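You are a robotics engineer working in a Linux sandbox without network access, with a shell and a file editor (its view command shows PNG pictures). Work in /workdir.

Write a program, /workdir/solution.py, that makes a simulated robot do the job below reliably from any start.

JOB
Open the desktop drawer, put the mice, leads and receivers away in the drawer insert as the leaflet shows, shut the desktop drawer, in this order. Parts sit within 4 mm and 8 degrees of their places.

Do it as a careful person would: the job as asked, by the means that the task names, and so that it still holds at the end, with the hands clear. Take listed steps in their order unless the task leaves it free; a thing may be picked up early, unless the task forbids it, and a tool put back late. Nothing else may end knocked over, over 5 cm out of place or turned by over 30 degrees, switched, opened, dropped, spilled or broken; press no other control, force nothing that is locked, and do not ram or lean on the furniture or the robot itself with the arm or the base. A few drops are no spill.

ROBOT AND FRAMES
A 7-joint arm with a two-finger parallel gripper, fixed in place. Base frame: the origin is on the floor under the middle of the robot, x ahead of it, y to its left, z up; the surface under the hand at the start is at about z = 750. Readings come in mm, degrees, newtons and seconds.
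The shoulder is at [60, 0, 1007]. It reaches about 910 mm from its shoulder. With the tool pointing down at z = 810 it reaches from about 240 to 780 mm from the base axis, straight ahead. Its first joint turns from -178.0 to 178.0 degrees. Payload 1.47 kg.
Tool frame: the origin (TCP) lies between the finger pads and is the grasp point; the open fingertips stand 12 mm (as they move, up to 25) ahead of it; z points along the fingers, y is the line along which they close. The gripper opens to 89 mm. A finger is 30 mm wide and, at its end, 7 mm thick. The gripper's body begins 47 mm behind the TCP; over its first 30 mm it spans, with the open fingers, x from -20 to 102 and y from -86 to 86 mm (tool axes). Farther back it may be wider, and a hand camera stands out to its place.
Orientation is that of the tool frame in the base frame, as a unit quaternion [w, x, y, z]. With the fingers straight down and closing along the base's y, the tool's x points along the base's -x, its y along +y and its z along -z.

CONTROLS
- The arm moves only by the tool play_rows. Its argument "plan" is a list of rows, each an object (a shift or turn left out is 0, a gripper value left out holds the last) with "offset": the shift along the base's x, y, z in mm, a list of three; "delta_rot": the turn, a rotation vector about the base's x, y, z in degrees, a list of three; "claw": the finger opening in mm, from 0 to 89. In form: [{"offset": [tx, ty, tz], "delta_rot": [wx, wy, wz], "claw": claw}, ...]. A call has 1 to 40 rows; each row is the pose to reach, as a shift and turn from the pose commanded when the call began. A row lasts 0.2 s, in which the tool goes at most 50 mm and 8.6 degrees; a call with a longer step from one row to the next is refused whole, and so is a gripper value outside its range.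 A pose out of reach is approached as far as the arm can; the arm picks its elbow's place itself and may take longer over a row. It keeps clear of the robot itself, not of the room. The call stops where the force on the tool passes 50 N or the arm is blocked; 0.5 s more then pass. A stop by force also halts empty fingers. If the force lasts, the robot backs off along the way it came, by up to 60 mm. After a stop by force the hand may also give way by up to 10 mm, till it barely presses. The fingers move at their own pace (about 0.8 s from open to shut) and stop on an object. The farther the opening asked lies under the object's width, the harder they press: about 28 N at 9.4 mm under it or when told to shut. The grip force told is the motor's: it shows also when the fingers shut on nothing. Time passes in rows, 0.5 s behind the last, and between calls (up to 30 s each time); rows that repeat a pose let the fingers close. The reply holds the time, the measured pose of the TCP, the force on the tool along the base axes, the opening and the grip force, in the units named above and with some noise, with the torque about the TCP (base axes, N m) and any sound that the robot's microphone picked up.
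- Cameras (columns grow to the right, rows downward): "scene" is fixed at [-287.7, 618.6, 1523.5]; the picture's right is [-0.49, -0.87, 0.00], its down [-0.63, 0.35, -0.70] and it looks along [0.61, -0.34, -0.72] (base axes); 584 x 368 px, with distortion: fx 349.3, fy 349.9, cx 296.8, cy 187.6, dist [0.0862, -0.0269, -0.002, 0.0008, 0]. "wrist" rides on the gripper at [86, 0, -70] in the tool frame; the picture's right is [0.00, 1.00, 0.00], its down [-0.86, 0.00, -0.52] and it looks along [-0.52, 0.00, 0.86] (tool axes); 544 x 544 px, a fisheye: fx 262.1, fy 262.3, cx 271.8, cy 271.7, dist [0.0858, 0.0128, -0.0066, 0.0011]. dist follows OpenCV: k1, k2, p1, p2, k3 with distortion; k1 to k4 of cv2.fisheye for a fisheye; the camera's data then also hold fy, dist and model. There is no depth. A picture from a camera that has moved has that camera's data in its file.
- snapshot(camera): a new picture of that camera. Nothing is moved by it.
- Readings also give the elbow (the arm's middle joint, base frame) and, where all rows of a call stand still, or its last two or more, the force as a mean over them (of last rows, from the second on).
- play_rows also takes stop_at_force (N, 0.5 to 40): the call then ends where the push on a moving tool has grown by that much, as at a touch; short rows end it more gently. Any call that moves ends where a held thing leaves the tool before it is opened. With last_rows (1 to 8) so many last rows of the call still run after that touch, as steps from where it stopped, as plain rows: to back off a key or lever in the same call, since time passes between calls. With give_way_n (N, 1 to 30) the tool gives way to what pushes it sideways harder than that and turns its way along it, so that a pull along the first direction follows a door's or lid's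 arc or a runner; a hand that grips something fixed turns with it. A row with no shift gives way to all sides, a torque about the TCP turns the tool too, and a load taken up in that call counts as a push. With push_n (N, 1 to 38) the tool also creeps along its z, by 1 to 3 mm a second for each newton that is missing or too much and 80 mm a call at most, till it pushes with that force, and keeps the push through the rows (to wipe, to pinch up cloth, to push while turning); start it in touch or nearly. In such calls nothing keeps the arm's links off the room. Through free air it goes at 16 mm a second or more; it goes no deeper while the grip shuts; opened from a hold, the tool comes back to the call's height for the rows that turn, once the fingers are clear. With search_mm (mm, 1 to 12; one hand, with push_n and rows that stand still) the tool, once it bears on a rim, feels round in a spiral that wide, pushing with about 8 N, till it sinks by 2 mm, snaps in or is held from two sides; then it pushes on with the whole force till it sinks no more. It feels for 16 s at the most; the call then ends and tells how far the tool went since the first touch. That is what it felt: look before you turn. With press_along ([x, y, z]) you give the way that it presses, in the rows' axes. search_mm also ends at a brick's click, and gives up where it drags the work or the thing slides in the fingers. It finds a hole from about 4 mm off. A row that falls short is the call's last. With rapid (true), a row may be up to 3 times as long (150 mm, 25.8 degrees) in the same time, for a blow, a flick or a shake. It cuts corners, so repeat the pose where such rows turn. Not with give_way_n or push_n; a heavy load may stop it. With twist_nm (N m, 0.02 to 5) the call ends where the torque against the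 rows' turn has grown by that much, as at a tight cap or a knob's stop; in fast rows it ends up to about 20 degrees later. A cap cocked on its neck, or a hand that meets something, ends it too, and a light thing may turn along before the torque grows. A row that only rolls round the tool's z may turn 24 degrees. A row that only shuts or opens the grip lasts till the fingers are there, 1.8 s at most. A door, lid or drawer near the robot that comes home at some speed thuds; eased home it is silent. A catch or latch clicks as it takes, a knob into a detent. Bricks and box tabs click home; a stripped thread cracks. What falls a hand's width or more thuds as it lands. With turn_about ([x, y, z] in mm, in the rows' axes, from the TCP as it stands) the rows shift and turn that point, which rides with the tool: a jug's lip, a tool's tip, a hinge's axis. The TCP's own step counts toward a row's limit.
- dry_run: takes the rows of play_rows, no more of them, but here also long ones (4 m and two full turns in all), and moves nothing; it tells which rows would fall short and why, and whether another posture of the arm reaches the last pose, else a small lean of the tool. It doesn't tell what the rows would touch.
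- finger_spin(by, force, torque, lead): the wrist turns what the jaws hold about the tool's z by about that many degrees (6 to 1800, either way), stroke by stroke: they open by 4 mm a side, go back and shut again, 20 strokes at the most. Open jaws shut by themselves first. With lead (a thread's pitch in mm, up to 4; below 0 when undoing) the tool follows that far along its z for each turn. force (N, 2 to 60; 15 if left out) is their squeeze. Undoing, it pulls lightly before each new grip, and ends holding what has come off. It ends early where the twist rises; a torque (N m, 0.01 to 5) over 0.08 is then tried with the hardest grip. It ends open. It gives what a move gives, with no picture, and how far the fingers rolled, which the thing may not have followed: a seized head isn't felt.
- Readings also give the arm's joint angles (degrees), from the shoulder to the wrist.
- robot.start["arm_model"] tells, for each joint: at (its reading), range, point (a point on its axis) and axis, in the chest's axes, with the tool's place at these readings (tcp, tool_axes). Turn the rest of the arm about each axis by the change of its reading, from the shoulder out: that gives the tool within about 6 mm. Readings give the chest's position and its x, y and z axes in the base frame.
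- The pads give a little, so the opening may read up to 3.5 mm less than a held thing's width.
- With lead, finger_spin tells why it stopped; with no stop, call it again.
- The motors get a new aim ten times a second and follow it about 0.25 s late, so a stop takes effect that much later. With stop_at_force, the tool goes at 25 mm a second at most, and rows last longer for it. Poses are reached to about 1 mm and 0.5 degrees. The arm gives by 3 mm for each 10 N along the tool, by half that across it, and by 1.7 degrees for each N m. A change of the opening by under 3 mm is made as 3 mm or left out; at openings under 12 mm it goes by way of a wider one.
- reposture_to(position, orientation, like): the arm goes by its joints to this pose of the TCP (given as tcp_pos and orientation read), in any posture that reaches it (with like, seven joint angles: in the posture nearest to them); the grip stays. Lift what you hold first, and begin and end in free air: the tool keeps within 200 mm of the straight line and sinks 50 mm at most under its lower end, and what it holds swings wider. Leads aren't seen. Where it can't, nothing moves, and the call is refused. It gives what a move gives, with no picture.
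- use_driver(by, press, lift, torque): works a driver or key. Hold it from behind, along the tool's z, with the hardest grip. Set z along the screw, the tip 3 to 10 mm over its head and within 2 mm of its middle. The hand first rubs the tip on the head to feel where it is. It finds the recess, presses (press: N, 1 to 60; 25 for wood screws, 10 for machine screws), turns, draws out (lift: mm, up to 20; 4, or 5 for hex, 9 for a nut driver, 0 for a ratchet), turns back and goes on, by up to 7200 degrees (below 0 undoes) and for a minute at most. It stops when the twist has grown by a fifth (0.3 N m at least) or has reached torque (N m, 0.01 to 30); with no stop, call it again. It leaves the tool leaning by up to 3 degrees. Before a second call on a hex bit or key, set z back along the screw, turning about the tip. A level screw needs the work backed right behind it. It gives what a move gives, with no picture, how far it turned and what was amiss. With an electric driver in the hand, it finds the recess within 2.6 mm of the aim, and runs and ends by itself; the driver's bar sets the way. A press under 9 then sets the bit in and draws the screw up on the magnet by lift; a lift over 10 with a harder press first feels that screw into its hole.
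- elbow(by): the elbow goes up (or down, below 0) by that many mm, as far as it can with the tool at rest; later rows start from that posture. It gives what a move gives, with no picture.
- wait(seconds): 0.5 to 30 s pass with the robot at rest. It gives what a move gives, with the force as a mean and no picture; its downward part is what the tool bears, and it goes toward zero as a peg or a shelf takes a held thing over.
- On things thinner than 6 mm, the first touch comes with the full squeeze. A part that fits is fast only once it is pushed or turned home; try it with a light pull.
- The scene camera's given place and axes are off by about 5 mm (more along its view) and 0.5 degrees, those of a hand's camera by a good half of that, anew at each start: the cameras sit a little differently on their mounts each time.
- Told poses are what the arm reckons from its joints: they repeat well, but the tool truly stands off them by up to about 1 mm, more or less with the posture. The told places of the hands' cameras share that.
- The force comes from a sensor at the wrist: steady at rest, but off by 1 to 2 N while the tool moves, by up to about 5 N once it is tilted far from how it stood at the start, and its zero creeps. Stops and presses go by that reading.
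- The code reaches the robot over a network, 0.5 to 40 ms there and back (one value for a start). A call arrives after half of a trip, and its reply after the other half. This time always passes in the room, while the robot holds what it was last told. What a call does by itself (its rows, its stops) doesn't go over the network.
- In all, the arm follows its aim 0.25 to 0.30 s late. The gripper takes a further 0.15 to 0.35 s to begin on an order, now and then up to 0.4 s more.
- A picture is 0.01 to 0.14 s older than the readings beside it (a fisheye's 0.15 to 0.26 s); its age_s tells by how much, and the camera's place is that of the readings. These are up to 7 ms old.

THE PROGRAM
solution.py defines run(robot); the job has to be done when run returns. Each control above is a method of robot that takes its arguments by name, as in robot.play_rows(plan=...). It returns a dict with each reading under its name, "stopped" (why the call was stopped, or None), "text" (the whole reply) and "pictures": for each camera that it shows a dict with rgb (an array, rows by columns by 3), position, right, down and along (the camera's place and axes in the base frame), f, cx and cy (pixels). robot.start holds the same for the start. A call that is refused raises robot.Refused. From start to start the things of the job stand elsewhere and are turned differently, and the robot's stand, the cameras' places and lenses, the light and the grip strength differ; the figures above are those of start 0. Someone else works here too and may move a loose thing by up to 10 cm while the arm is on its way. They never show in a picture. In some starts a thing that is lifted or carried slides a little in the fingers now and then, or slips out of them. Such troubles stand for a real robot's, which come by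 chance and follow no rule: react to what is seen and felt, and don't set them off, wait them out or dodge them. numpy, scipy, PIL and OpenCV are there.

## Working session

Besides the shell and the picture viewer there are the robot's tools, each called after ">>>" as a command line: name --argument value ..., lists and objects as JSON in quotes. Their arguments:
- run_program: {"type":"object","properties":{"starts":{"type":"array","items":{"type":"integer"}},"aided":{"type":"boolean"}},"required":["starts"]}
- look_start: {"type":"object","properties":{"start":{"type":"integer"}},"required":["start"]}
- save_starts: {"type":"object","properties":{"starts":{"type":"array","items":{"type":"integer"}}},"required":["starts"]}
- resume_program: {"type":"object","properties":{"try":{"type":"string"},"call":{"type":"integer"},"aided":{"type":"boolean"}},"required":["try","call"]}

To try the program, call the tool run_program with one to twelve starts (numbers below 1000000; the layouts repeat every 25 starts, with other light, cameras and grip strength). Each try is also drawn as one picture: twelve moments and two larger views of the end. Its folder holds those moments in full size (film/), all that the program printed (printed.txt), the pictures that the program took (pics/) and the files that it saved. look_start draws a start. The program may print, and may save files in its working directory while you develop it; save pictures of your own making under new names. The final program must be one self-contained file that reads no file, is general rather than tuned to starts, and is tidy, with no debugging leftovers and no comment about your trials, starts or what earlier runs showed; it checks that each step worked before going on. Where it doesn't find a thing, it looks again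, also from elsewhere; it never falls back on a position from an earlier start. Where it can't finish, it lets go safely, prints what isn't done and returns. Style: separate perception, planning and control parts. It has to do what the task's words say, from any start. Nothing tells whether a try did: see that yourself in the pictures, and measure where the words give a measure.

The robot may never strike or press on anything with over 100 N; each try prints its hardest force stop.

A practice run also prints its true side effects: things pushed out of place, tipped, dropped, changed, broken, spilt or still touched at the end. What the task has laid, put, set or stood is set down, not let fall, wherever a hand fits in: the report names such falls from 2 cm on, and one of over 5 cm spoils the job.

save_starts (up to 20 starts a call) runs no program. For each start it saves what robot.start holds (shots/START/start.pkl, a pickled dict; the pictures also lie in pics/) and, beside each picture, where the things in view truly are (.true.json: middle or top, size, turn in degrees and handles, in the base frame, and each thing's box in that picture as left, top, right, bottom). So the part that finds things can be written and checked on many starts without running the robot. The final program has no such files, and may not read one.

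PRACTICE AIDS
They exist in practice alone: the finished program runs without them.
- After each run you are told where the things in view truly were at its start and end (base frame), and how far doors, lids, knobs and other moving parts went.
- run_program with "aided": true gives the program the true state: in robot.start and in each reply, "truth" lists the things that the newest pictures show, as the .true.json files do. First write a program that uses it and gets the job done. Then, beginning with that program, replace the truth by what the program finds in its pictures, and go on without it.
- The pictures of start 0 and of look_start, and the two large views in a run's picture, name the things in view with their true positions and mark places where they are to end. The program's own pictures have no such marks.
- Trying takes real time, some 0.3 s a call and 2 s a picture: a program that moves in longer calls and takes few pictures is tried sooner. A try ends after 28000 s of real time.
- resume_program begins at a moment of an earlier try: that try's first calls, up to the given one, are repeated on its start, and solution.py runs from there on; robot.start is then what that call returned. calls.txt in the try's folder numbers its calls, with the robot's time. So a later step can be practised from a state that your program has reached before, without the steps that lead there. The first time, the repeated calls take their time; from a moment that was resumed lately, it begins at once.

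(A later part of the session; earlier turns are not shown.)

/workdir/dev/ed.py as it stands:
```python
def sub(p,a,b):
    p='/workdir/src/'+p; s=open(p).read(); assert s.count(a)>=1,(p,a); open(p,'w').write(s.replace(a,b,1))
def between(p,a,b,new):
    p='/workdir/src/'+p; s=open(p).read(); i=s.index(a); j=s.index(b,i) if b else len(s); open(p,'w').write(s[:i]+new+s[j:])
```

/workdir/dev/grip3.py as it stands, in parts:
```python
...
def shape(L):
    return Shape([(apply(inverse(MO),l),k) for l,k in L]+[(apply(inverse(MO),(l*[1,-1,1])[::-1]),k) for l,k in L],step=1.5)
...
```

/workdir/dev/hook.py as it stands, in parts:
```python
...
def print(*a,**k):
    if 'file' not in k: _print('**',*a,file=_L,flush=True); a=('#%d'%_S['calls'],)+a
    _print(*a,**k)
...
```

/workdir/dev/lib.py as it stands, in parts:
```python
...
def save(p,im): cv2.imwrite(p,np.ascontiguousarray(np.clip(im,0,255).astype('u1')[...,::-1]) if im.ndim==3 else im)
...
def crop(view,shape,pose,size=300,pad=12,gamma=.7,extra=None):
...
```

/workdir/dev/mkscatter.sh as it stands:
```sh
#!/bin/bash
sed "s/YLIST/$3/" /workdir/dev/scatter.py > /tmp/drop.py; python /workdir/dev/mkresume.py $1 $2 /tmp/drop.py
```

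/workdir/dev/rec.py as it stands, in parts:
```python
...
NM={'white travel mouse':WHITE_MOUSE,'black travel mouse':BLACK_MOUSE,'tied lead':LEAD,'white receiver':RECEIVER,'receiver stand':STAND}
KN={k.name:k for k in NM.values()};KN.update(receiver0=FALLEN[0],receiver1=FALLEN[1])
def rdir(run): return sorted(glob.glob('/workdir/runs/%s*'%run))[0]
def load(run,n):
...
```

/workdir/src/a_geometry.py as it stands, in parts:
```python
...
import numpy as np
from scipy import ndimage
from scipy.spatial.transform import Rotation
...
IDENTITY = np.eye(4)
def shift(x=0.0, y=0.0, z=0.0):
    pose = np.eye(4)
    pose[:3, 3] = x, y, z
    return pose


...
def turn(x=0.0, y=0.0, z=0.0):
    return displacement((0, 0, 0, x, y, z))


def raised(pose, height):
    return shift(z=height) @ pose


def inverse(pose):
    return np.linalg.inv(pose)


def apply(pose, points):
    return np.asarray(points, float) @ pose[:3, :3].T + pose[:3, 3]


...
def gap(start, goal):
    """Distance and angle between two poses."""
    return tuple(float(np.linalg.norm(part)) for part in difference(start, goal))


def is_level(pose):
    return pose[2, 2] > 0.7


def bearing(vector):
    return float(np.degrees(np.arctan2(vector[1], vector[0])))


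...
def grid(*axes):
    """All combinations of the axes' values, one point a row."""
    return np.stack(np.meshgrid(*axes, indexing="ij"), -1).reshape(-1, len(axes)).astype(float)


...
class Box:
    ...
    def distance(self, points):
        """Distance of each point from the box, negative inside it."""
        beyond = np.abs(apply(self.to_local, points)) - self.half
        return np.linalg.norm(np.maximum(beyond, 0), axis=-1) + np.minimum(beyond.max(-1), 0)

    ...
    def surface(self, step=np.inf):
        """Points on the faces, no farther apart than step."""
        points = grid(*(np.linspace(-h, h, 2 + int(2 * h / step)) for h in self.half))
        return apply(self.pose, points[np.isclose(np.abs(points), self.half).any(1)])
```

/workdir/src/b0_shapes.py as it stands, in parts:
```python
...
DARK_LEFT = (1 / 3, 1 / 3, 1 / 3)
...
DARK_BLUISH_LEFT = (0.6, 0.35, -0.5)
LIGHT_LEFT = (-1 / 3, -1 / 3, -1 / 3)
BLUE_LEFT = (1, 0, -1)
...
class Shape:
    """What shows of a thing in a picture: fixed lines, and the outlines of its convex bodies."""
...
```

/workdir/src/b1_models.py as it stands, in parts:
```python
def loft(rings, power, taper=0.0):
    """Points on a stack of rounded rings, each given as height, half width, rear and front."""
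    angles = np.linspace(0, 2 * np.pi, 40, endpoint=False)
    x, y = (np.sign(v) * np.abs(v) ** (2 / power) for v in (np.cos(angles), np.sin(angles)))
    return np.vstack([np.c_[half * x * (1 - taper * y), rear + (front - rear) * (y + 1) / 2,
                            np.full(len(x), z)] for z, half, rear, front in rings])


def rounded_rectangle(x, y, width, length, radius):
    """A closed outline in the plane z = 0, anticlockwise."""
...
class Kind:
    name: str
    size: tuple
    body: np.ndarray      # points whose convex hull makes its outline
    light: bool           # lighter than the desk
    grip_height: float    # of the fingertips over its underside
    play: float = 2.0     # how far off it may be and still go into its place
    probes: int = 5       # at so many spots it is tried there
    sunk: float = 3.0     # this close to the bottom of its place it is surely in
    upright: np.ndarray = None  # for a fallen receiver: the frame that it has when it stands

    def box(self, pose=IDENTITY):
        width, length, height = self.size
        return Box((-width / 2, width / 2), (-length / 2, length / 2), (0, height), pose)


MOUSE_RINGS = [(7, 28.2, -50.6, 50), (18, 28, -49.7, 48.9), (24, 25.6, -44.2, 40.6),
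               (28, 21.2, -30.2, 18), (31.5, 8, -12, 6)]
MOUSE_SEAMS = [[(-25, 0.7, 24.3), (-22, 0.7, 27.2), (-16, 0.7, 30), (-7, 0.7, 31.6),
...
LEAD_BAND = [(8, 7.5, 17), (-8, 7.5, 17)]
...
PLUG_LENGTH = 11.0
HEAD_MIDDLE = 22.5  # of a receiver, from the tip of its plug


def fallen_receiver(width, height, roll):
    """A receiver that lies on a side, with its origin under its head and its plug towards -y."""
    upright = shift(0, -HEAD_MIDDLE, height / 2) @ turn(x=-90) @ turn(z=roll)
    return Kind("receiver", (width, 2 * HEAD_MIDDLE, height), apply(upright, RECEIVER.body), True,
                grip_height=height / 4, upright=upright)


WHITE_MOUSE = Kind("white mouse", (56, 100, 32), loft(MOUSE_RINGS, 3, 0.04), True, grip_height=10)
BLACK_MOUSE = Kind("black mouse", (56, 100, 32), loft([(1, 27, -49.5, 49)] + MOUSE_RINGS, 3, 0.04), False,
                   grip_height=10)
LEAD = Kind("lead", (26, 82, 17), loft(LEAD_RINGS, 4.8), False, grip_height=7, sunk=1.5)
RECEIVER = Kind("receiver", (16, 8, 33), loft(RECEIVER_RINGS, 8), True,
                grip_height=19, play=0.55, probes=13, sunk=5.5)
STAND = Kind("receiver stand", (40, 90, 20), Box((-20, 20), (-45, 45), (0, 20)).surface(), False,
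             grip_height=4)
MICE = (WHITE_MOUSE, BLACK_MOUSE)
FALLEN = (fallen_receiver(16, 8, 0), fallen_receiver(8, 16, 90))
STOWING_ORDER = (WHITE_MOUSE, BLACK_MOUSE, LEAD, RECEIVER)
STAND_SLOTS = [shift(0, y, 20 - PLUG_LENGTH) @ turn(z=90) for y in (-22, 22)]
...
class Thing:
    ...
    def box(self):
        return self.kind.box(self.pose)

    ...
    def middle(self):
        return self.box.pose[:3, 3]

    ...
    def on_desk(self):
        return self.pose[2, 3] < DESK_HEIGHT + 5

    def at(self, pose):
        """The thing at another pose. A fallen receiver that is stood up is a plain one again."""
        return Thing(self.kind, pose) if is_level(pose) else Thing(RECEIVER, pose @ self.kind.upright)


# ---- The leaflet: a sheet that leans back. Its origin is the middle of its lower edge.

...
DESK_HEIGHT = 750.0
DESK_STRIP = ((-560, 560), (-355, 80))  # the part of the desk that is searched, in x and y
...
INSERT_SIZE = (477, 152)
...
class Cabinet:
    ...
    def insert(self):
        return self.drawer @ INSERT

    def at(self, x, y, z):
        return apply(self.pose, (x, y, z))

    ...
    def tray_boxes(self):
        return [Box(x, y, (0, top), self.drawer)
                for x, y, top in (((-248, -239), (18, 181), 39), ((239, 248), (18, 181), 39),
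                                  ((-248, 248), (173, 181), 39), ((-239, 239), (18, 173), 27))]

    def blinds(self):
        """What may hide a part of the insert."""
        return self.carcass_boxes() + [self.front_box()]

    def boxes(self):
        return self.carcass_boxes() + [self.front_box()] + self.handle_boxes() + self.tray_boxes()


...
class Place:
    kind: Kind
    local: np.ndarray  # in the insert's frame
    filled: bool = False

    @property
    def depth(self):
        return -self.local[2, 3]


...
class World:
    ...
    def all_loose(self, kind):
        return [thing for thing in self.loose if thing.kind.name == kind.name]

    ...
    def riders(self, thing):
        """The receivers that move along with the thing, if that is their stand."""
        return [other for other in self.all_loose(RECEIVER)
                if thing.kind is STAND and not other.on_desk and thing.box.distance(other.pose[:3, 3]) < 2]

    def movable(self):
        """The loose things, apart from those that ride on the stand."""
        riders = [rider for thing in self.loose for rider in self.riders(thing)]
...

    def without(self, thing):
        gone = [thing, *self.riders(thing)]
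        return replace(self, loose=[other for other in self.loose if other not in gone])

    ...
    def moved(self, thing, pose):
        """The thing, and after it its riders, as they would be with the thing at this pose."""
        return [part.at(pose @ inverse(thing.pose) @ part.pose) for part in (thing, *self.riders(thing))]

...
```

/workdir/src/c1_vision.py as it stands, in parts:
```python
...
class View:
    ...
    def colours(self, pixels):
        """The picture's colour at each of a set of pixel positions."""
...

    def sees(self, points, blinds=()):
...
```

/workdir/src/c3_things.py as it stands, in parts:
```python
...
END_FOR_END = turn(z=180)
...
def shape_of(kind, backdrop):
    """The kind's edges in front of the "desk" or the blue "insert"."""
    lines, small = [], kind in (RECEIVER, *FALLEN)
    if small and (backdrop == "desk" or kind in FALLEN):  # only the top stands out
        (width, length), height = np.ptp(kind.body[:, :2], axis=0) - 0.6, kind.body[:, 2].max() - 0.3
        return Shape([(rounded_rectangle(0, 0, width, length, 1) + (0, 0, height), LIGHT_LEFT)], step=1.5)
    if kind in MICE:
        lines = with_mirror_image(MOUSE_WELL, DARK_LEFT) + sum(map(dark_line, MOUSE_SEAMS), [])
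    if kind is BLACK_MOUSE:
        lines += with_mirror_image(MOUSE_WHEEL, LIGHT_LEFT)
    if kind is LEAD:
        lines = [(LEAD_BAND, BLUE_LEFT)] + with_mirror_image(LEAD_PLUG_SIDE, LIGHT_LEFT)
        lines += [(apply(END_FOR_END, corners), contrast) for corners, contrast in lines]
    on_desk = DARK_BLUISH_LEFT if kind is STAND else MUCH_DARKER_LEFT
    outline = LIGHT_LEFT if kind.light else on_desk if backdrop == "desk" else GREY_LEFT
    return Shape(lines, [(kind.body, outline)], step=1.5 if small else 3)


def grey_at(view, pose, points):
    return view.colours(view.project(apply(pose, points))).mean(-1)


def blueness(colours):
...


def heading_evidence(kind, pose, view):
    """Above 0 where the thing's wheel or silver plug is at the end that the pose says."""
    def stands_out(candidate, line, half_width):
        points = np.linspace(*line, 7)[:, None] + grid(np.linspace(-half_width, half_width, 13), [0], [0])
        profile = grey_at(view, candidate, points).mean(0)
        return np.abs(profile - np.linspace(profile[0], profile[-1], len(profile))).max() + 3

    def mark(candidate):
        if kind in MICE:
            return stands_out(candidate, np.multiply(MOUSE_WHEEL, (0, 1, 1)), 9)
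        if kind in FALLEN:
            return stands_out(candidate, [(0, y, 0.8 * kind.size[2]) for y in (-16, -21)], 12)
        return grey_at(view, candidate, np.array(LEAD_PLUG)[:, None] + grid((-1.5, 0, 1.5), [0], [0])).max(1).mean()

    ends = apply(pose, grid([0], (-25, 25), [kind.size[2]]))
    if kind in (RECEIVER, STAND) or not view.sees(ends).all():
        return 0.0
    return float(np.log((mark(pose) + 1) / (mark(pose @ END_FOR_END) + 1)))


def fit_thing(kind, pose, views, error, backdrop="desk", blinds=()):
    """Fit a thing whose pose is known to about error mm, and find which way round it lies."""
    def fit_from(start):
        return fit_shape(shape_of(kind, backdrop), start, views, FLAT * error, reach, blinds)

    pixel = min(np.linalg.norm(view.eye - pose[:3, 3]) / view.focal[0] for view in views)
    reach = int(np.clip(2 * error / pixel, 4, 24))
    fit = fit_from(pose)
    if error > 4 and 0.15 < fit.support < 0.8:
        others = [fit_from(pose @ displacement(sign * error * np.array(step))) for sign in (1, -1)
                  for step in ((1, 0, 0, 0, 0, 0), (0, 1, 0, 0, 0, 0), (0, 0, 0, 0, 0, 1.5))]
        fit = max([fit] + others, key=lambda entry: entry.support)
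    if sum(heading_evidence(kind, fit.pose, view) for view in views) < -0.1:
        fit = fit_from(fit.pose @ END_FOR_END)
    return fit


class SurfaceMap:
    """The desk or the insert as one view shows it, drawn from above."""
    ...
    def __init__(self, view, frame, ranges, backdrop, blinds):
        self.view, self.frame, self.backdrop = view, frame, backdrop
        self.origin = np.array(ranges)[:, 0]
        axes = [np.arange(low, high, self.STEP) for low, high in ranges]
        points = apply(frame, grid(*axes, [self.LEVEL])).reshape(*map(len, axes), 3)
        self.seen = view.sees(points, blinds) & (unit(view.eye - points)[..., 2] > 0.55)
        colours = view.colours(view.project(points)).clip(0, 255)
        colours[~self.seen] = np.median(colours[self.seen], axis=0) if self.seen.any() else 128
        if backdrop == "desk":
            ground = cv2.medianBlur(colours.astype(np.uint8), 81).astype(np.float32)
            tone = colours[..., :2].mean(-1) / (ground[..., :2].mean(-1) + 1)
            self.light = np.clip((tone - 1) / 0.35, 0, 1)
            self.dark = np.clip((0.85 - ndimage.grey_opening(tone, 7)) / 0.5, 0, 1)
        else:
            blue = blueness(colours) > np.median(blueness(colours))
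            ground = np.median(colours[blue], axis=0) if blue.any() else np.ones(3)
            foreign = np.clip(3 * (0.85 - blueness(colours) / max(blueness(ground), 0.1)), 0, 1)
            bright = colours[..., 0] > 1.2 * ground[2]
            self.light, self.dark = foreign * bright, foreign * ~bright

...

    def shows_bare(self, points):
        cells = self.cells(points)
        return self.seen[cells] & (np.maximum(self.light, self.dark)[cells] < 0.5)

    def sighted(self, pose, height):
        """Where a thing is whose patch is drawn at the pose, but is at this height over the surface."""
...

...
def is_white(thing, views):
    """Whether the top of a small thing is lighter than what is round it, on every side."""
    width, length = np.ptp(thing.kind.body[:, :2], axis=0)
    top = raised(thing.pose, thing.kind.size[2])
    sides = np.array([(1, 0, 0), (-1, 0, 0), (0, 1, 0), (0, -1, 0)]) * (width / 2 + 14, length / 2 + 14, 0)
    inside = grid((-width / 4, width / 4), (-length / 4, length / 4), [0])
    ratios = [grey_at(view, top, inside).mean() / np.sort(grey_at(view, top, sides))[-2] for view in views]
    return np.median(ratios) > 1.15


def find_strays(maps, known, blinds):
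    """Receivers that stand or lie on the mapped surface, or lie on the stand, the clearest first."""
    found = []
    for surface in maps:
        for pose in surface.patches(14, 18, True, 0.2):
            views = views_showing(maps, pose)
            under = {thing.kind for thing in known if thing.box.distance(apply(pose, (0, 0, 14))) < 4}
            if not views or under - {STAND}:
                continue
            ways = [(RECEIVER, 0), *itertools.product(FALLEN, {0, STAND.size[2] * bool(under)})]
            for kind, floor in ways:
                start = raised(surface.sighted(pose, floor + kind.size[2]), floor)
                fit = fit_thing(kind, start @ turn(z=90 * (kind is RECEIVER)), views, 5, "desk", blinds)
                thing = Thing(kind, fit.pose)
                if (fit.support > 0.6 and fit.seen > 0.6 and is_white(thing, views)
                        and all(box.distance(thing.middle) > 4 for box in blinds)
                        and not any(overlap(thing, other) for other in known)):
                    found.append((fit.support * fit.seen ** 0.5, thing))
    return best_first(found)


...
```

View /tmp/o.png

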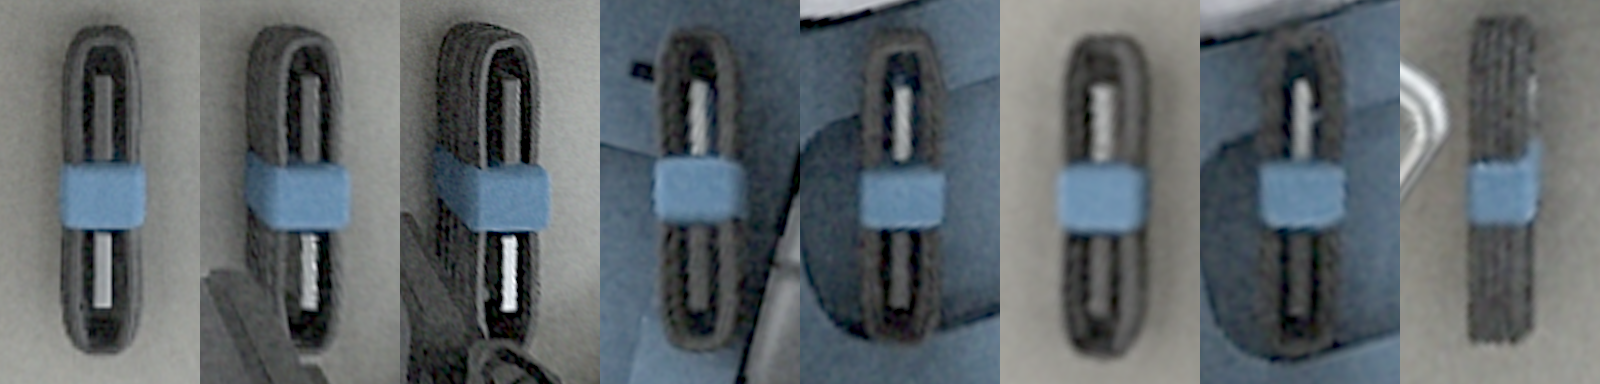

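```bash
cd /workdir; cat > /tmp/e.py <<'EOF'
import sys; sys.path.insert(0,'/workdir/dev')
from ed import *
# ---------------- models
sub('b1_models.py','''    upright: np.ndarray = None  # for a fallen receiver: the frame that it has when it stands
''','''    standing: "Kind" = None  # for a thing that has fallen over: what it is when it is stood up
''')
sub('b1_models.py','''HEAD_MIDDLE = 22.5  # of a receiver, from the tip of its plug
''','')
between('b1_models.py','def fallen_receiver','WHITE_MOUSE = Kind','''def fallen(kind, rotation, grip_height):
    """The kind as it lies after this turn, again with its origin under its middle."""
    size = tuple(np.abs(apply(rotation, kind.size)).round())
    frame = shift(z=size[2] / 2) @ rotation @ shift(z=-kind.size[2] / 2)
    return replace(kind, size=size, body=apply(frame, kind.body), grip_height=grip_height, standing=kind)


''')
sub('b1_models.py','''FALLEN = (fallen_receiver(16, 8, 0), fallen_receiver(8, 16, 90))
''','''MICE_ON_BACK = tuple(fallen(mouse, turn(y=180), 10) for mouse in MICE)
MICE_ON_SIDE = tuple(fallen(mouse, turn(y=90), 22) for mouse in MICE)  # the underside faces -x
LEAD_ON_SIDE = fallen(LEAD, turn(y=90), 7)
LYING_RECEIVERS = (fallen(RECEIVER, turn(x=-90), 2.5),                 # the plug points to -y
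                   fallen(RECEIVER, turn(x=-90) @ turn(z=90), 4))
FALLEN = (*MICE_ON_BACK, *MICE_ON_SIDE, LEAD_ON_SIDE, *LYING_RECEIVERS)
''')
between('b1_models.py','''        return self.pose[2, 3] < DESK_HEIGHT + 5''','# ---- The leaflet','''        """Whether it lies flat on the desk."""
        return self.pose[2, 3] < DESK_HEIGHT + 2 and self.pose[2, 2] > 0.999


''')
sub('b1_models.py','''    filled: bool = False
''','''    stowed: bool = False  # the hand has put a thing in
    filled: bool = False  # and that was still there at the last look
''')
sub('b1_models.py','''        return [other for other in self.all_loose(RECEIVER)
                if thing.kind is STAND and not other.on_desk and thing.box.distance(other.pose[:3, 3]) < 2]
''','''        slots = [thing.pose @ slot for slot in STAND_SLOTS if thing.kind is STAND]
        return [other for other in self.loose
                if other.kind is RECEIVER and any(gap(other.pose, slot)[0] < 5 for slot in slots)]
''')
sub('b1_models.py','''    def without(self, thing):''','''    def astray(self):
        """The loose things that lie in the drawer, or on or against something."""
        return [thing for thing in self.movable() if not thing.on_desk]

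    def without(self, thing):''')
sub('b1_models.py','''        return [part.at(pose @ inverse(thing.pose) @ part.pose) for part in (thing, *self.riders(thing))]''',
'''        move = pose @ inverse(thing.pose)
        return [Thing(part.kind, move @ part.pose) for part in (thing, *self.riders(thing))]''')
between('a_geometry.py','def is_level','def bearing','')
# ---------------- perception
between('c3_things.py','''    lines, small = [], kind in''','''    if kind in MICE:
        lines =''','''    lines, small = [], kind in (RECEIVER, *LYING_RECEIVERS)
    if small and (backdrop == "desk" or kind.standing):  # only the top stands out
        low, high = kind.body.min(0), kind.body.max(0)
        top = rounded_rectangle(*(low + high)[:2] / 2, *(high - low)[:2] - 0.6, 1) + (0, 0, high[2] - 0.3)
        return Shape([(top, LIGHT_LEFT)], step=1.5)
''')
sub('c3_things.py','''    on_desk = DARK_BLUISH_LEFT''','''    if kind is LEAD_ON_SIDE:
        lines = [(apply(end, LEAD_BAND) * (0.7, 1, 1.5), BLUE_LEFT) for end in (IDENTITY, END_FOR_END)]
    on_desk = DARK_BLUISH_LEFT''')
sub('c3_things.py','''        if kind in FALLEN:
            return stands_out(candidate, [(0, y, 0.8 * kind.size[2]) for y in (-16, -21)], 12)''',
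'''        if kind in LYING_RECEIVERS:
            return stands_out(candidate, [(0, y, 0.8 * kind.size[2]) for y in (-10, -15)], 12) * head(candidate)''')
sub('c3_things.py',''' * head(candidate)''','')
sub('c3_things.py','''    if kind in (RECEIVER, STAND) or not view.sees(ends).all():''','''    if kind not in (*MICE, LEAD, *LYING_RECEIVERS) or not view.sees(ends).all():''')
EOF
python /tmp/e.py; grep -n "FALLEN\|HEAD_MIDDLE\|is_level\|\.upright" src/*.py
```

```text
src/b1_models.py:115:FALLEN = (*MICE_ON_BACK, *MICE_ON_SIDE, LEAD_ON_SIDE, *LYING_RECEIVERS)
src/c3_things.py:208:            ways = [(RECEIVER, 0), *itertools.product(FALLEN, {0, STAND.size[2] * bool(under)})]
src/d_planning.py:215:    asides, slants = ([0], [0]) if kind in (RECEIVER, *FALLEN) else ((0, 11, -11), (0, 9, -9))
src/d_planning.py:240:    for grip in grips_for(thing.kind, goal is not None and not is_level(goal)):
src/d_planning.py:266:    if thing.kind in FALLEN:
src/d_planning.py:267:        standing = thing.pose @ shift(z=HEAD_MIDDLE) @ turn(x=90)
src/d_planning.py:331:    yaws = [90, -90] if thing.kind in FALLEN else [0, 90, -90]
```

```bash
cd /workdir; cat > /tmp/e.py <<'EOF'
import sys; sys.path.insert(0,'/workdir/dev')
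from ed import *
sub('a_geometry.py','from scipy import ndimage','from scipy import ndimage, optimize')
sub('b1_models.py','''    standing: "Kind" = None  # for a thing that has fallen over: what it is when it is stood up
''','''    standing: "Kind" = None       # for a thing that has fallen over: what it is when it stands,
    rotation: tuple = (0, 0, 0)   # and the turn that it has made

    @property
    def top(self):
        """The middle of its body's upper face."""
        return np.r_[(self.body.min(0) + self.body.max(0))[:2] / 2, self.body[:, 2].max()]
''')
between('b1_models.py','def fallen(','WHITE_MOUSE = Kind','''def fallen(kind, rotation, grip_height):
    """The kind as it lies after this turn, again with its origin under its middle."""
    size = tuple(np.abs(apply(turn(*rotation), kind.size)).round())
    frame = shift(z=size[2] / 2) @ turn(*rotation) @ shift(z=-kind.size[2] / 2)
    return Kind(kind.name, size, apply(frame, kind.body), kind.light, grip_height,
                standing=kind, rotation=rotation)


''')
between('b1_models.py','MICE_ON_BACK = ','FALLEN = ','''MICE_ON_BACK = tuple(fallen(mouse, (0, 180, 0), 10) for mouse in MICE)
MICE_ON_SIDE = tuple(fallen(mouse, (0, 90, 0), 22) for mouse in MICE)  # the underside faces -x
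LEAD_ON_SIDE = fallen(LEAD, (0, 90, 0), 7)
LYING_RECEIVERS = (fallen(RECEIVER, (-90, 0, 0), 2.5),                 # the plug points to -y
                   fallen(RECEIVER, (-69.28, 69.28, 69.28), 4))
''')
between('c3_things.py','        low, high = kind.body.min(0)','    if kind in MICE:\n        lines =','''        top = rounded_rectangle(0, 0, *np.ptp(kind.body[:, :2], axis=0) - 0.6, 1) + kind.top - (0, 0, 0.3)
        return Shape([(top, LIGHT_LEFT)], step=1.5)
''')
sub('c3_things.py','''def grey_at(''','''def other_way_round(kind, pose):
    return pose @ shift(*kind.top) @ END_FOR_END @ shift(*-kind.top)


def grey_at(''')
sub('c3_things.py','mark(pose @ END_FOR_END)','mark(other_way_round(kind, pose))')
sub('c3_things.py','fit = fit_from(fit.pose @ END_FOR_END)','fit = fit_from(other_way_round(kind, fit.pose))')
sub('c3_things.py','top = raised(thing.pose, thing.kind.size[2])','top = thing.pose @ shift(*thing.kind.top)')
sub('c3_things.py','itertools.product(FALLEN, ','itertools.product(LYING_RECEIVERS, ')
sub('c3_things.py','''                start = raised(surface.sighted(pose, floor + kind.size[2]), floor)
''','''                start = raised(surface.sighted(pose, floor + kind.size[2]), floor) @ shift(*-kind.top[:2])
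''')
sub('c3_things.py','''    def shows_bare(''','''    def drawn_at(self, points):
        """Where points of any height are drawn, in cells and fractions of cells."""
        eye, points = (apply(inverse(self.frame), part) for part in (self.view.eye, points))
        rays = points - eye
        spots = eye[:2] + rays[..., :2] * (self.LEVEL - eye[2]) / np.minimum(rays[..., 2:], -1)
        return (spots - self.origin) / self.STEP

    def shows_bare(''')
EOF
python /tmp/e.py; cat > src/c4_tumbled.py <<'EOF'


# ---- Things that have fallen, and may lie in any way


class Patches:
    """What a map shows of things of one tone, apart from those that are known."""

    DIRECTIONS = np.array([(np.cos(angle), np.sin(angle)) for angle in np.radians(np.arange(0, 360, 15))])

    def __init__(self, surface, light, known):
        self.surface = surface
        unknown = surface.seen.astype(np.float32)
        for thing in known:
            if thing.kind.light == light:
                body = surface.drawn_at(apply(thing.pose, np.vstack([thing.kind.body, thing.kind.body * (1, 1, 0)])))
                outline = cv2.convexHull(body[:, ::-1].round().astype(np.int32))
                cv2.fillConvexPoly(unknown, outline, 0)
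                cv2.polylines(unknown, [outline], True, 0, 3)
        unknown[[0, -1]] = unknown[:, [0, -1]] = 0
        self.votes = unknown * (2 * (surface.light if light else surface.dark) - 1)
        self.sums = np.cumsum(self.votes, axis=0) - self.votes / 2

    def votes_for(self, points, size):
        """How much each point looks like the inside of a thing of this size: from -1 to 1."""
        blurred = ndimage.gaussian_filter(self.votes, size / 4 / self.surface.STEP)
        return ndimage.map_coordinates(blurred, self.surface.drawn_at(points).T, order=1)

    def votes_within(self, bodies):
        """For each of these convex bodies, the sum of the votes within its outline."""
        cells = self.surface.drawn_at(bodies)
        corners = np.take_along_axis(cells, (cells @ self.DIRECTIONS.T).argmax(1)[..., None], 1)
        sides = np.roll(corners, -1, axis=1) - corners
        spots = corners[:, :, None] + sides[:, :, None] * np.linspace(1 / 16, 15 / 16, 8)[:, None]
        sums = ndimage.map_coordinates(self.sums, np.moveaxis(spots, -1, 0), order=1, mode="nearest")
        return (sums.mean(-1) * sides[..., 1]).sum(-1)


def likely_spots(kind, patches, cabinet):
    """Places in the room at which several maps agree that there is something, the surest first."""
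    step = max(min(kind.size) / 4, 4)
    points = apply(cabinet.pose, grid(*(np.arange(*span, step) for span in (*DESK_STRIP, (4, 100)))))
    votes = sum(part.votes_for(points, np.median(kind.size)) for part in patches)
    while votes.max() > 0.8:
        spot = points[votes.argmax()]
        votes[np.linalg.norm(points - spot, axis=1) < 0.8 * max(kind.size)] = 0
        yield spot


def fit_patches(kind, spot, patches, cabinet):
    """The pose of the kind's middle, near the spot, in which it covers the patches best."""
    body = kind.body[::2] - (0, 0, kind.size[2] / 2)
    in_drawer = cabinet.tray_boxes()[-1].distance(np.r_[spot[:2], DESK_HEIGHT]) < 5
    floor = cabinet.insert[2, 3] - 9 if in_drawer else DESK_HEIGHT
    area = np.prod(sorted(kind.size)[1:]) / SurfaceMap.STEP ** 2

    def misfit(numbers):
        turns = Rotation.from_euler("ZXY", numbers[3:].T, degrees=True).as_matrix()
        bodies = body @ turns.transpose(0, 2, 1) + numbers[:3].T[:, None]
        buried = np.maximum(floor - bodies[..., 2].min(1), 0)
        return buried / 10 - sum(part.votes_within(bodies) for part in patches) / area

    reach = 0.4 * max(kind.size)
    bounds = [(middle - reach, middle + reach) for middle in spot] + [(-200, 200), (-100, 100), (-200, 200)]
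    best = optimize.differential_evolution(misfit, bounds, popsize=15, maxiter=80, tol=0.002, polish=False,
                                           recombination=0.9, vectorized=True, updating="deferred", seed=0)
    pose = shift(*best.x[:3])
    pose[:3, :3] = Rotation.from_euler("ZXY", best.x[3:], degrees=True).as_matrix()
    return pose, -best.fun


def as_it_lies(kind, middle):
    """The thing whose middle has this pose, as the standing or fallen kind that is least tilted."""
    things = [Thing(way, middle @ ends @ inverse(turn(*way.rotation)) @ shift(z=-way.size[2] / 2))
              for way in (kind, *FALLEN) if kind in (way, way.standing) for ends in (IDENTITY, END_FOR_END)]
    return max(things, key=lambda thing: thing.pose[2, 2].round(6))
EOF
cat > dev/t17.py <<'EOF'
from rec import *
def maps_of(run,ns):
    rs=[load(run,n) for n in ns];W=rs[0]['world'];c=W.cabinet
    ranges=[(-s/2,s/2) for s in INSERT_SIZE]
    desk=[SurfaceMap(r['view'],c.pose,DESK_STRIP,'desk',c.boxes()) for r in rs]
    ins=[SurfaceMap(r['view'],c.insert,ranges,'insert',c.blinds()) for r in rs]
    T={}
    for r in rs:
        for t in r['truth']:
            if t['name'] in NM: T[tuple(np.round(t['centre']))]=t
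    return rs,c,desk,ins,list(T.values())
def approx(t):
    k=NM[t['name']];return Thing(k,shift(*t['centre'])@turn(z=t['yaw']-(90 if k is STAND else 0))@shift(z=-k.size[2]/2))
def draw(rs,th,n=2):
    vs=[r['view'] for r in rs if r['view'].sees(th.middle[None],rs[0]['world'].cabinet.blinds())[0]]
    vs=sorted(vs,key=lambda v:np.linalg.norm(v.eye-th.middle))[:n]
    return np.vstack([crop(v,Shape([],[(th.kind.body,DARK_LEFT)],3),th.pose,150,8) for v in (vs*2)[:n]])
if __name__=='__main__':
  ims=[]
  for run,ns in (('024_start100',range(19,24)),('025_start100',range(25,34)),('029_start7',range(32,41))):
    rs,c,desk,ins,T=maps_of(run,ns);C=inverse(c.pose)
    known=[approx(t) for t in T if t['tilt']<2]
    for kind in STOWING_ORDER:
      for _ in [t for t in T if t['tilt']>=2 and NM[t['name']] is kind]:
        t0=time.time();P=[Patches(m,kind.light,known) for m in desk+ins];res=[]
        for spot in itertools.islice(likely_spots(kind,P,c),3):
            Q=[p for p in P if p.votes_for(spot[None],1)[0]!=0]
            res.append(fit_patches(kind,spot,Q,c)+(len(Q),))
        if not res: print('none',kind.name);continue
        pose,s,n=max(res,key=lambda e:e[1]);th=as_it_lies(kind,pose);known.append(th)
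        t=min(T,key=lambda t:np.linalg.norm(t['centre']-pose[:3,3]))
        print(run[:3],kind.name,th.kind.rotation,apply(C,pose[:3,3]).round(),'err',(pose[:3,3]-t['centre']).round(1),t['name'][:9],'tilt',round(np.degrees(np.arccos(pose[2,2]))),t['tilt'],[(round(e[1],1),e[2]) for e in res],'%.1fs'%(time.time()-t0))
        ims.append(draw(rs,th))
  ims+=[ims[0]*0]*(-len(ims)%9)
  save('/tmp/o.png',np.vstack([np.hstack(ims[i:i+9]) for i in range(0,len(ims),9)]))
EOF
cd dev; sed -i 's/KN.update(receiver0=FALLEN\[0\],receiver1=FALLEN\[1\])/KN.update({k.name+str(i):k for i,k in enumerate(FALLEN)});KN.update(receiver0=LYING_RECEIVERS[0],receiver1=LYING_RECEIVERS[1])/' rec.py; python -c "
from rec import *
for k in FALLEN: print(k.name,k.size,k.top,turn(*k.rotation)[:3,2].round(2))"; python t17.py
```

```text
white mouse (np.float64(56.0), np.float64(100.0), np.float64(32.0)) [-0.  -0.3 25. ] [ 0.  0. -1.]
black mouse (np.float64(56.0), np.float64(100.0), np.float64(32.0)) [-0.  -0.3 31. ] [ 0.  0. -1.]
white mouse (np.float64(32.0), np.float64(100.0), np.float64(56.0)) [ 3.25 -0.3  56.29] [1. 0. 0.]
black mouse (np.float64(32.0), np.float64(100.0), np.float64(56.0)) [ 0.25 -0.3  56.29] [1. 0. 0.]
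lead (np.float64(17.0), np.float64(82.0), np.float64(26.0)) [-0.   0.  23.5] [1. 0. 0.]
receiver (np.float64(16.0), np.float64(33.0), np.float64(8.0)) [0.  6.3 7.9] [0. 1. 0.]
receiver (np.float64(8.0), np.float64(33.0), np.float64(16.0)) [ 0.   6.3 15.9] [0. 1. 0.]
024 white mouse (0, 0, 0) [ 21. -38.  52.] err [-0.1 -1.4 10.6] white tra tilt 12 168 [(np.float64(4.7), 5), (np.float64(4.3), 5)] 1.1s
024 white mouse (0, 0, 0) [-127.  -63.   42.] err [0.6 0.3 8.3] white tra tilt 5 179 [(np.float64(4.3), 5)] 0.9s
024 black mouse (0, 90, 0) [ 60. -96.  52.] err [-5.5 -3.1  0.4] black tra tilt 71 94 [(np.float64(2.1), 5)] 0.8s
024 lead (0, 90, 0) [ 6. 21. 72.] err [31.2 51.4 31.2] white tra tilt 83 168 [(np.float64(1.7), 4), (np.float64(1.4), 5), (np.float64(5.1), 5)] 3.5sTraceback (most recent call last):
  File "/workdir/dev/t17.py", line 33, in <module>
    ims.append(draw(rs,th))
               ~~~~^^^^^^^
  File "/workdir/dev/t17.py", line 17, in draw
    return np.vstack([crop(v,Shape([],[(th.kind.body,DARK_LEFT)],3),th.pose,150,8) for v in (vs*2)[:n]])
           ~~~~~~~~~^^^^^^^^^^^^^^^^^^^^^^^^^^^^^^^^^^^^^^^^^^^^^^^^^^^^^^^^^^^^^^^^^^^^^^^^^^^^^^^^^^^^
    return _nx.concatenate(arrs, 0, dtype=dtype, casting=casting)
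           ~~~~~~~~~~~~~~~^^^^^^^^^^^^^^^^^^^^^^^^^^^^^^^^^^^^^^^
ValueError: need at least one array to concatenate
```

View /tmp/o.png

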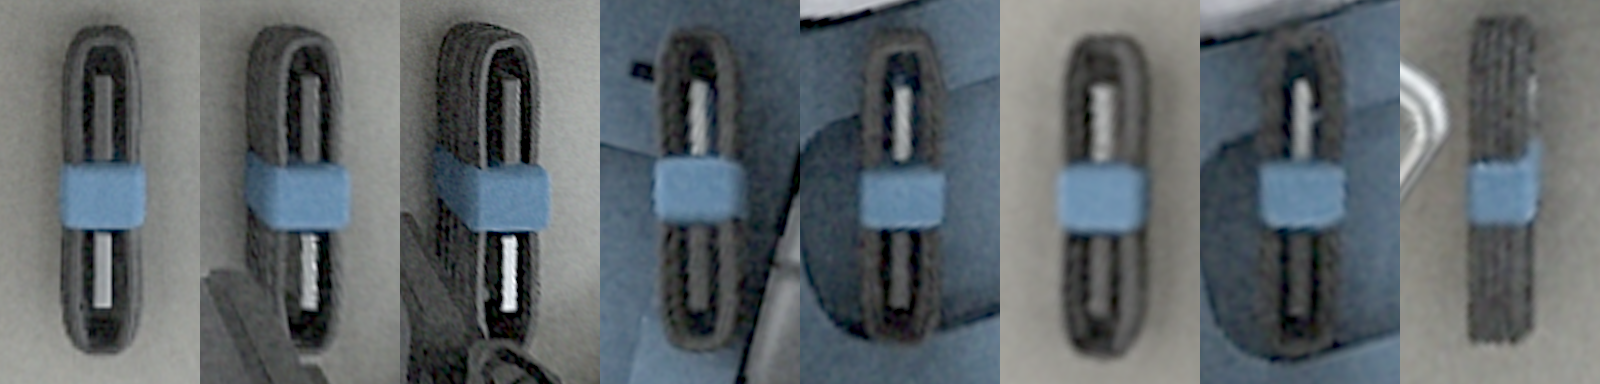

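```bash
cd /workdir/dev; cat > /tmp/t.py <<'EOF'
import sys;sys.path.insert(0,'/workdir/dev')
from t17 import *
rs,c,desk,ins,T=maps_of('024_start100',range(19,24));known=[approx(t) for t in T if t['tilt']<2]
P=[Patches(m,False,known) for m in desk+ins]
f=lambda p:(p.votes.T[::-1]*127+128)
a=np.vstack([f(p) for p in P[:5]]);b=np.vstack([cv2.resize(f(p),None,fx=174/61,fy=174/61) for p in P[5:]])
save('/tmp/o.png',np.hstack([a,cv2.resize(b,(b.shape[1],a.shape[0]))]))
print([apply(inverse(c.pose),s).round() for s in itertools.islice(likely_spots(LEAD,P,c),4)])
EOF
python /tmp/t.py
```

```text
[array([ 44., -87.,  42.]), array([171., -70.,  38.]), array([ 82., -91.,  98.]), array([ 5.,  2., 42.])][ WARN:0@2.115] global loadsave.cpp:1063 imwrite_ Unsupported depth image for selected encoder is fallbacked to CV_8U.
```

View /tmp/o.png

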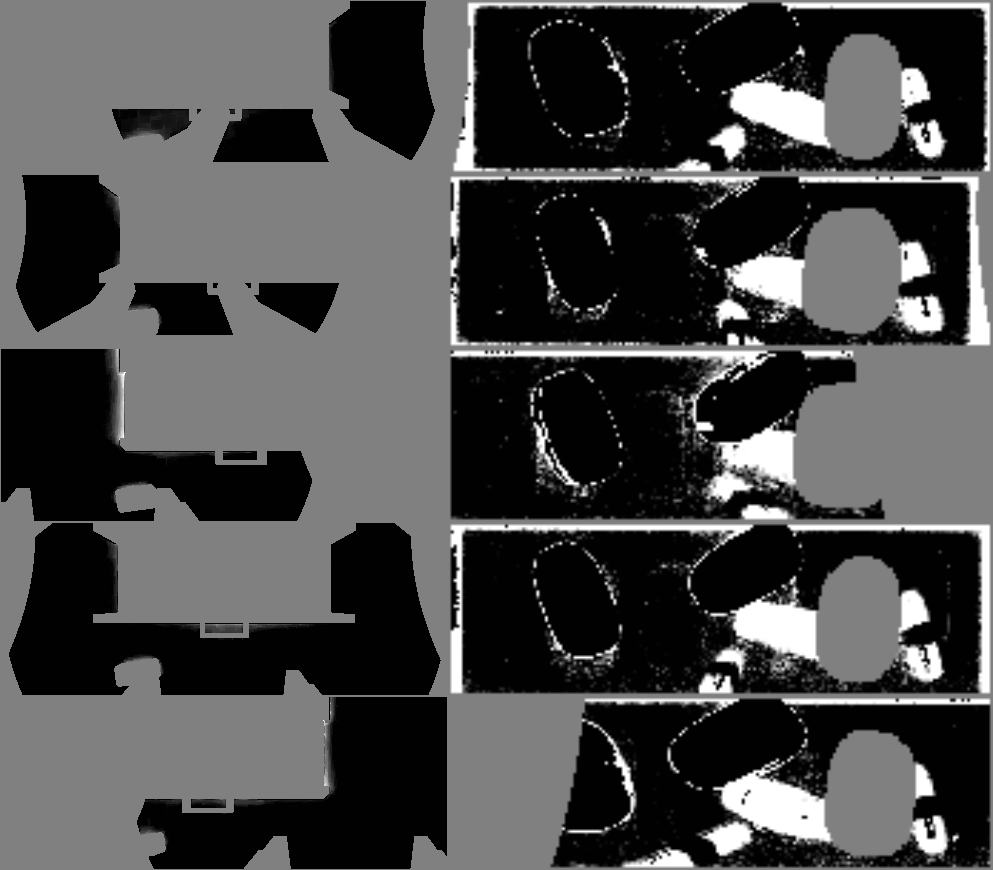

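```bash
cd /workdir; cat > /tmp/e.py <<'EOF'
import sys; sys.path.insert(0,'/workdir/dev')
from ed import *
sub('b1_models.py','''MOUSE_RINGS = [(7, 28.2, -50.6, 50), (18,''','''MOUSE_RINGS = [(1, 27, -49.5, 49), (7, 28.2, -50.6, 50), (18,''')
sub('b1_models.py','''28, -49.7, 48.9), (24, 25.6, -44.2, 40.6),
               (28,''','''28, -49.7, 48.9),
               (24, 25.6, -44.2, 40.6), (28,''')
sub('b1_models.py','''loft([(1, 27, -49.5, 49)] + MOUSE_RINGS, 3, 0.04), False,
                   grip_height=10)''','''loft(MOUSE_RINGS, 3, 0.04), False, grip_height=10)''')
sub('c3_things.py','''    return Shape(lines, [(kind.body, outline)], step''','''    body = kind.body[kind.body[:, 2] > 5] if kind is WHITE_MOUSE else kind.body  # its foot is in shade
    return Shape(lines, [(body, outline)], step''')
sub('c3_things.py','''            blue = blueness(colours) > np.median(blueness(colours))
            ground = np.median(colours[blue], axis=0) if blue.any() else np.ones(3)
            foreign = np.clip(3 * (0.85 - blueness(colours) / max(blueness(ground), 0.1)), 0, 1)
            bright = colours[..., 0] > 1.2 * ground[2]
''','''            blue = blueness(cv2.GaussianBlur(colours, (0, 0), 0.6))
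            ground = np.median(colours[blue >= np.median(blue)], axis=0)
            foreign = np.clip(2 - 3 * blue / max(blueness(ground), 0.1), 0, 1)
            bright = colours[..., 0] > ground[2]
''')
sub('c3_things.py','''        self.seen = view.sees(points, blinds) &''','''        self.points = points
        self.seen = view.sees(points, blinds) &''')
between('c4_tumbled.py','    def __init__(self, surface, light','    def votes_for','''    def __init__(self, surface, light, known, walls):
        self.surface, rays = surface, surface.points - surface.view.eye
        feet = surface.points - rays * (surface.LEVEL - 1) / rays[..., 2:]
        telling = (surface.seen & surface.view.sees(feet, walls)).astype(np.float32)
        for thing in known:
            if thing.kind.light == light:
                cells = surface.drawn_at(apply(thing.pose, thing.kind.body))
                outline = cv2.convexHull(cells[:, ::-1].round().astype(np.int32))
                cv2.fillConvexPoly(telling, outline, 0)
                cv2.polylines(telling, [outline], True, 0, 2)
        telling[[0, -1]] = telling[:, [0, -1]] = 0
        own, other = (surface.light, surface.dark) if light else (surface.dark, surface.light)
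        self.votes = telling * (2 * own + 0.6 * other - 1)
        self.sums = np.cumsum(self.votes, axis=0) - self.votes / 2

''')
EOF
python /tmp/e.py; cd dev; sed -i 's/Patches(m,kind.light,known)/Patches(m,kind.light,known,[b.grown(1) for b in c.boxes()[:-1]])/; s/,rs\[0\]\[.world.\].cabinet.blinds())\[0\]\]/)[0]]/; s/(round(e\[1\],1),e\[2\])/(round(float(e[1]),1),e[2])/' t17.py; python t17.py
```

```text
024 white mouse (0, 0, 0) [ 22. -39.  52.] err [-0.7 -2.3 11. ] white tra tilt 17 168 [(4.9, 5), (4.4, 5)] 2.0s
024 white mouse (0, 0, 0) [-127.  -64.   44.] err [0.  0.4 9.8] white tra tilt 1 179 [(4.4, 5)] 1.6s
024 black mouse (0, 90, 0) [ 61. -89.  54.] err [0.4 0.3 2.3] black tra tilt 94 94 [(1.9, 5)] 1.6s
024 lead (0, 0, 0) [33.  7. 78.] err [40.3 21.9 36.7] white tra tilt 52 168 [(0.9, 4), (0.7, 5), (3.0, 5)] 4.3s
024 lead (0, 90, 0) [33. 20. 71.] err [50.  31.7 29.5] white tra tilt 109 168 [(0.9, 4), (0.7, 5), (3.0, 3)] 3.9s
025 white mouse (0, 90, 0) [ 150. -250.   36.] err [ 16.2 -18.2  20.2] white tra tilt 94 177 [(1.7, 8)] 3.8s
025 black mouse (0, 0, 0) [  60. -117.   49.] err [ 1.4 -3.  -1. ] black tra tilt 18 18 [(5.6, 8), (1.7, 6)] 4.8s
025 lead (0, 0, 0) [  24. -224.   10.] err [-0.1  0.6 -2.5] tied lead tilt 8 90 [(4.5, 8), (0.4, 8), (3.3, 6)] 8.2s
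025 lead (0, 90, 0) [  70. -197.   40.] err [ 51.4 -12.   27.2] tied lead tilt 89 90 [(0.4, 8), (0.3, 8), (1.8, 6)] 7.1s
025 receiver (-90, 0, 0) [-202. -102.   31.] err [ 5.6  7.9 -0.5] white rec tilt 82 90 [(4.1, 7), (0.0, 7), (0.6, 7)] 6.3s
025 receiver (-69.28, 69.28, 69.28) [ 197. -190.   10.] err [ 4.8 -9.7  2. ] white rec tilt 86 90 [(0.0, 7), (0.6, 7), (0.7, 5)] 7.1s
029 white mouse (0, 180, 0) [-101. -240.   42.] err [ 6.6 -8.1 26.1] white tra tilt 122 176 [(1.2, 7), (0.8, 3), (1.2, 5)] 5.5s
029 lead (0, 0, 0) [ 212. -224.   10.] err [0.7 1.5 1.7] tied lead tilt 9 180 [(5.4, 7), (2.6, 7), (3.3, 7)] 7.4s
029 lead (0, 90, 0) [-125. -303.   36.] err [ 2.3  7.6 26.4] receiver  tilt 92 0 [(2.6, 7), (3.3, 7), (1.2, 7)] 6.1s
029 receiver (-90, 0, 0) [ -65. -341.   11.] err [ 18.3 -62.3   1.1] receiver  tilt 105 0 [(2.1, 7), (2.4, 4), (-0.1, 8)] 4.7s
```

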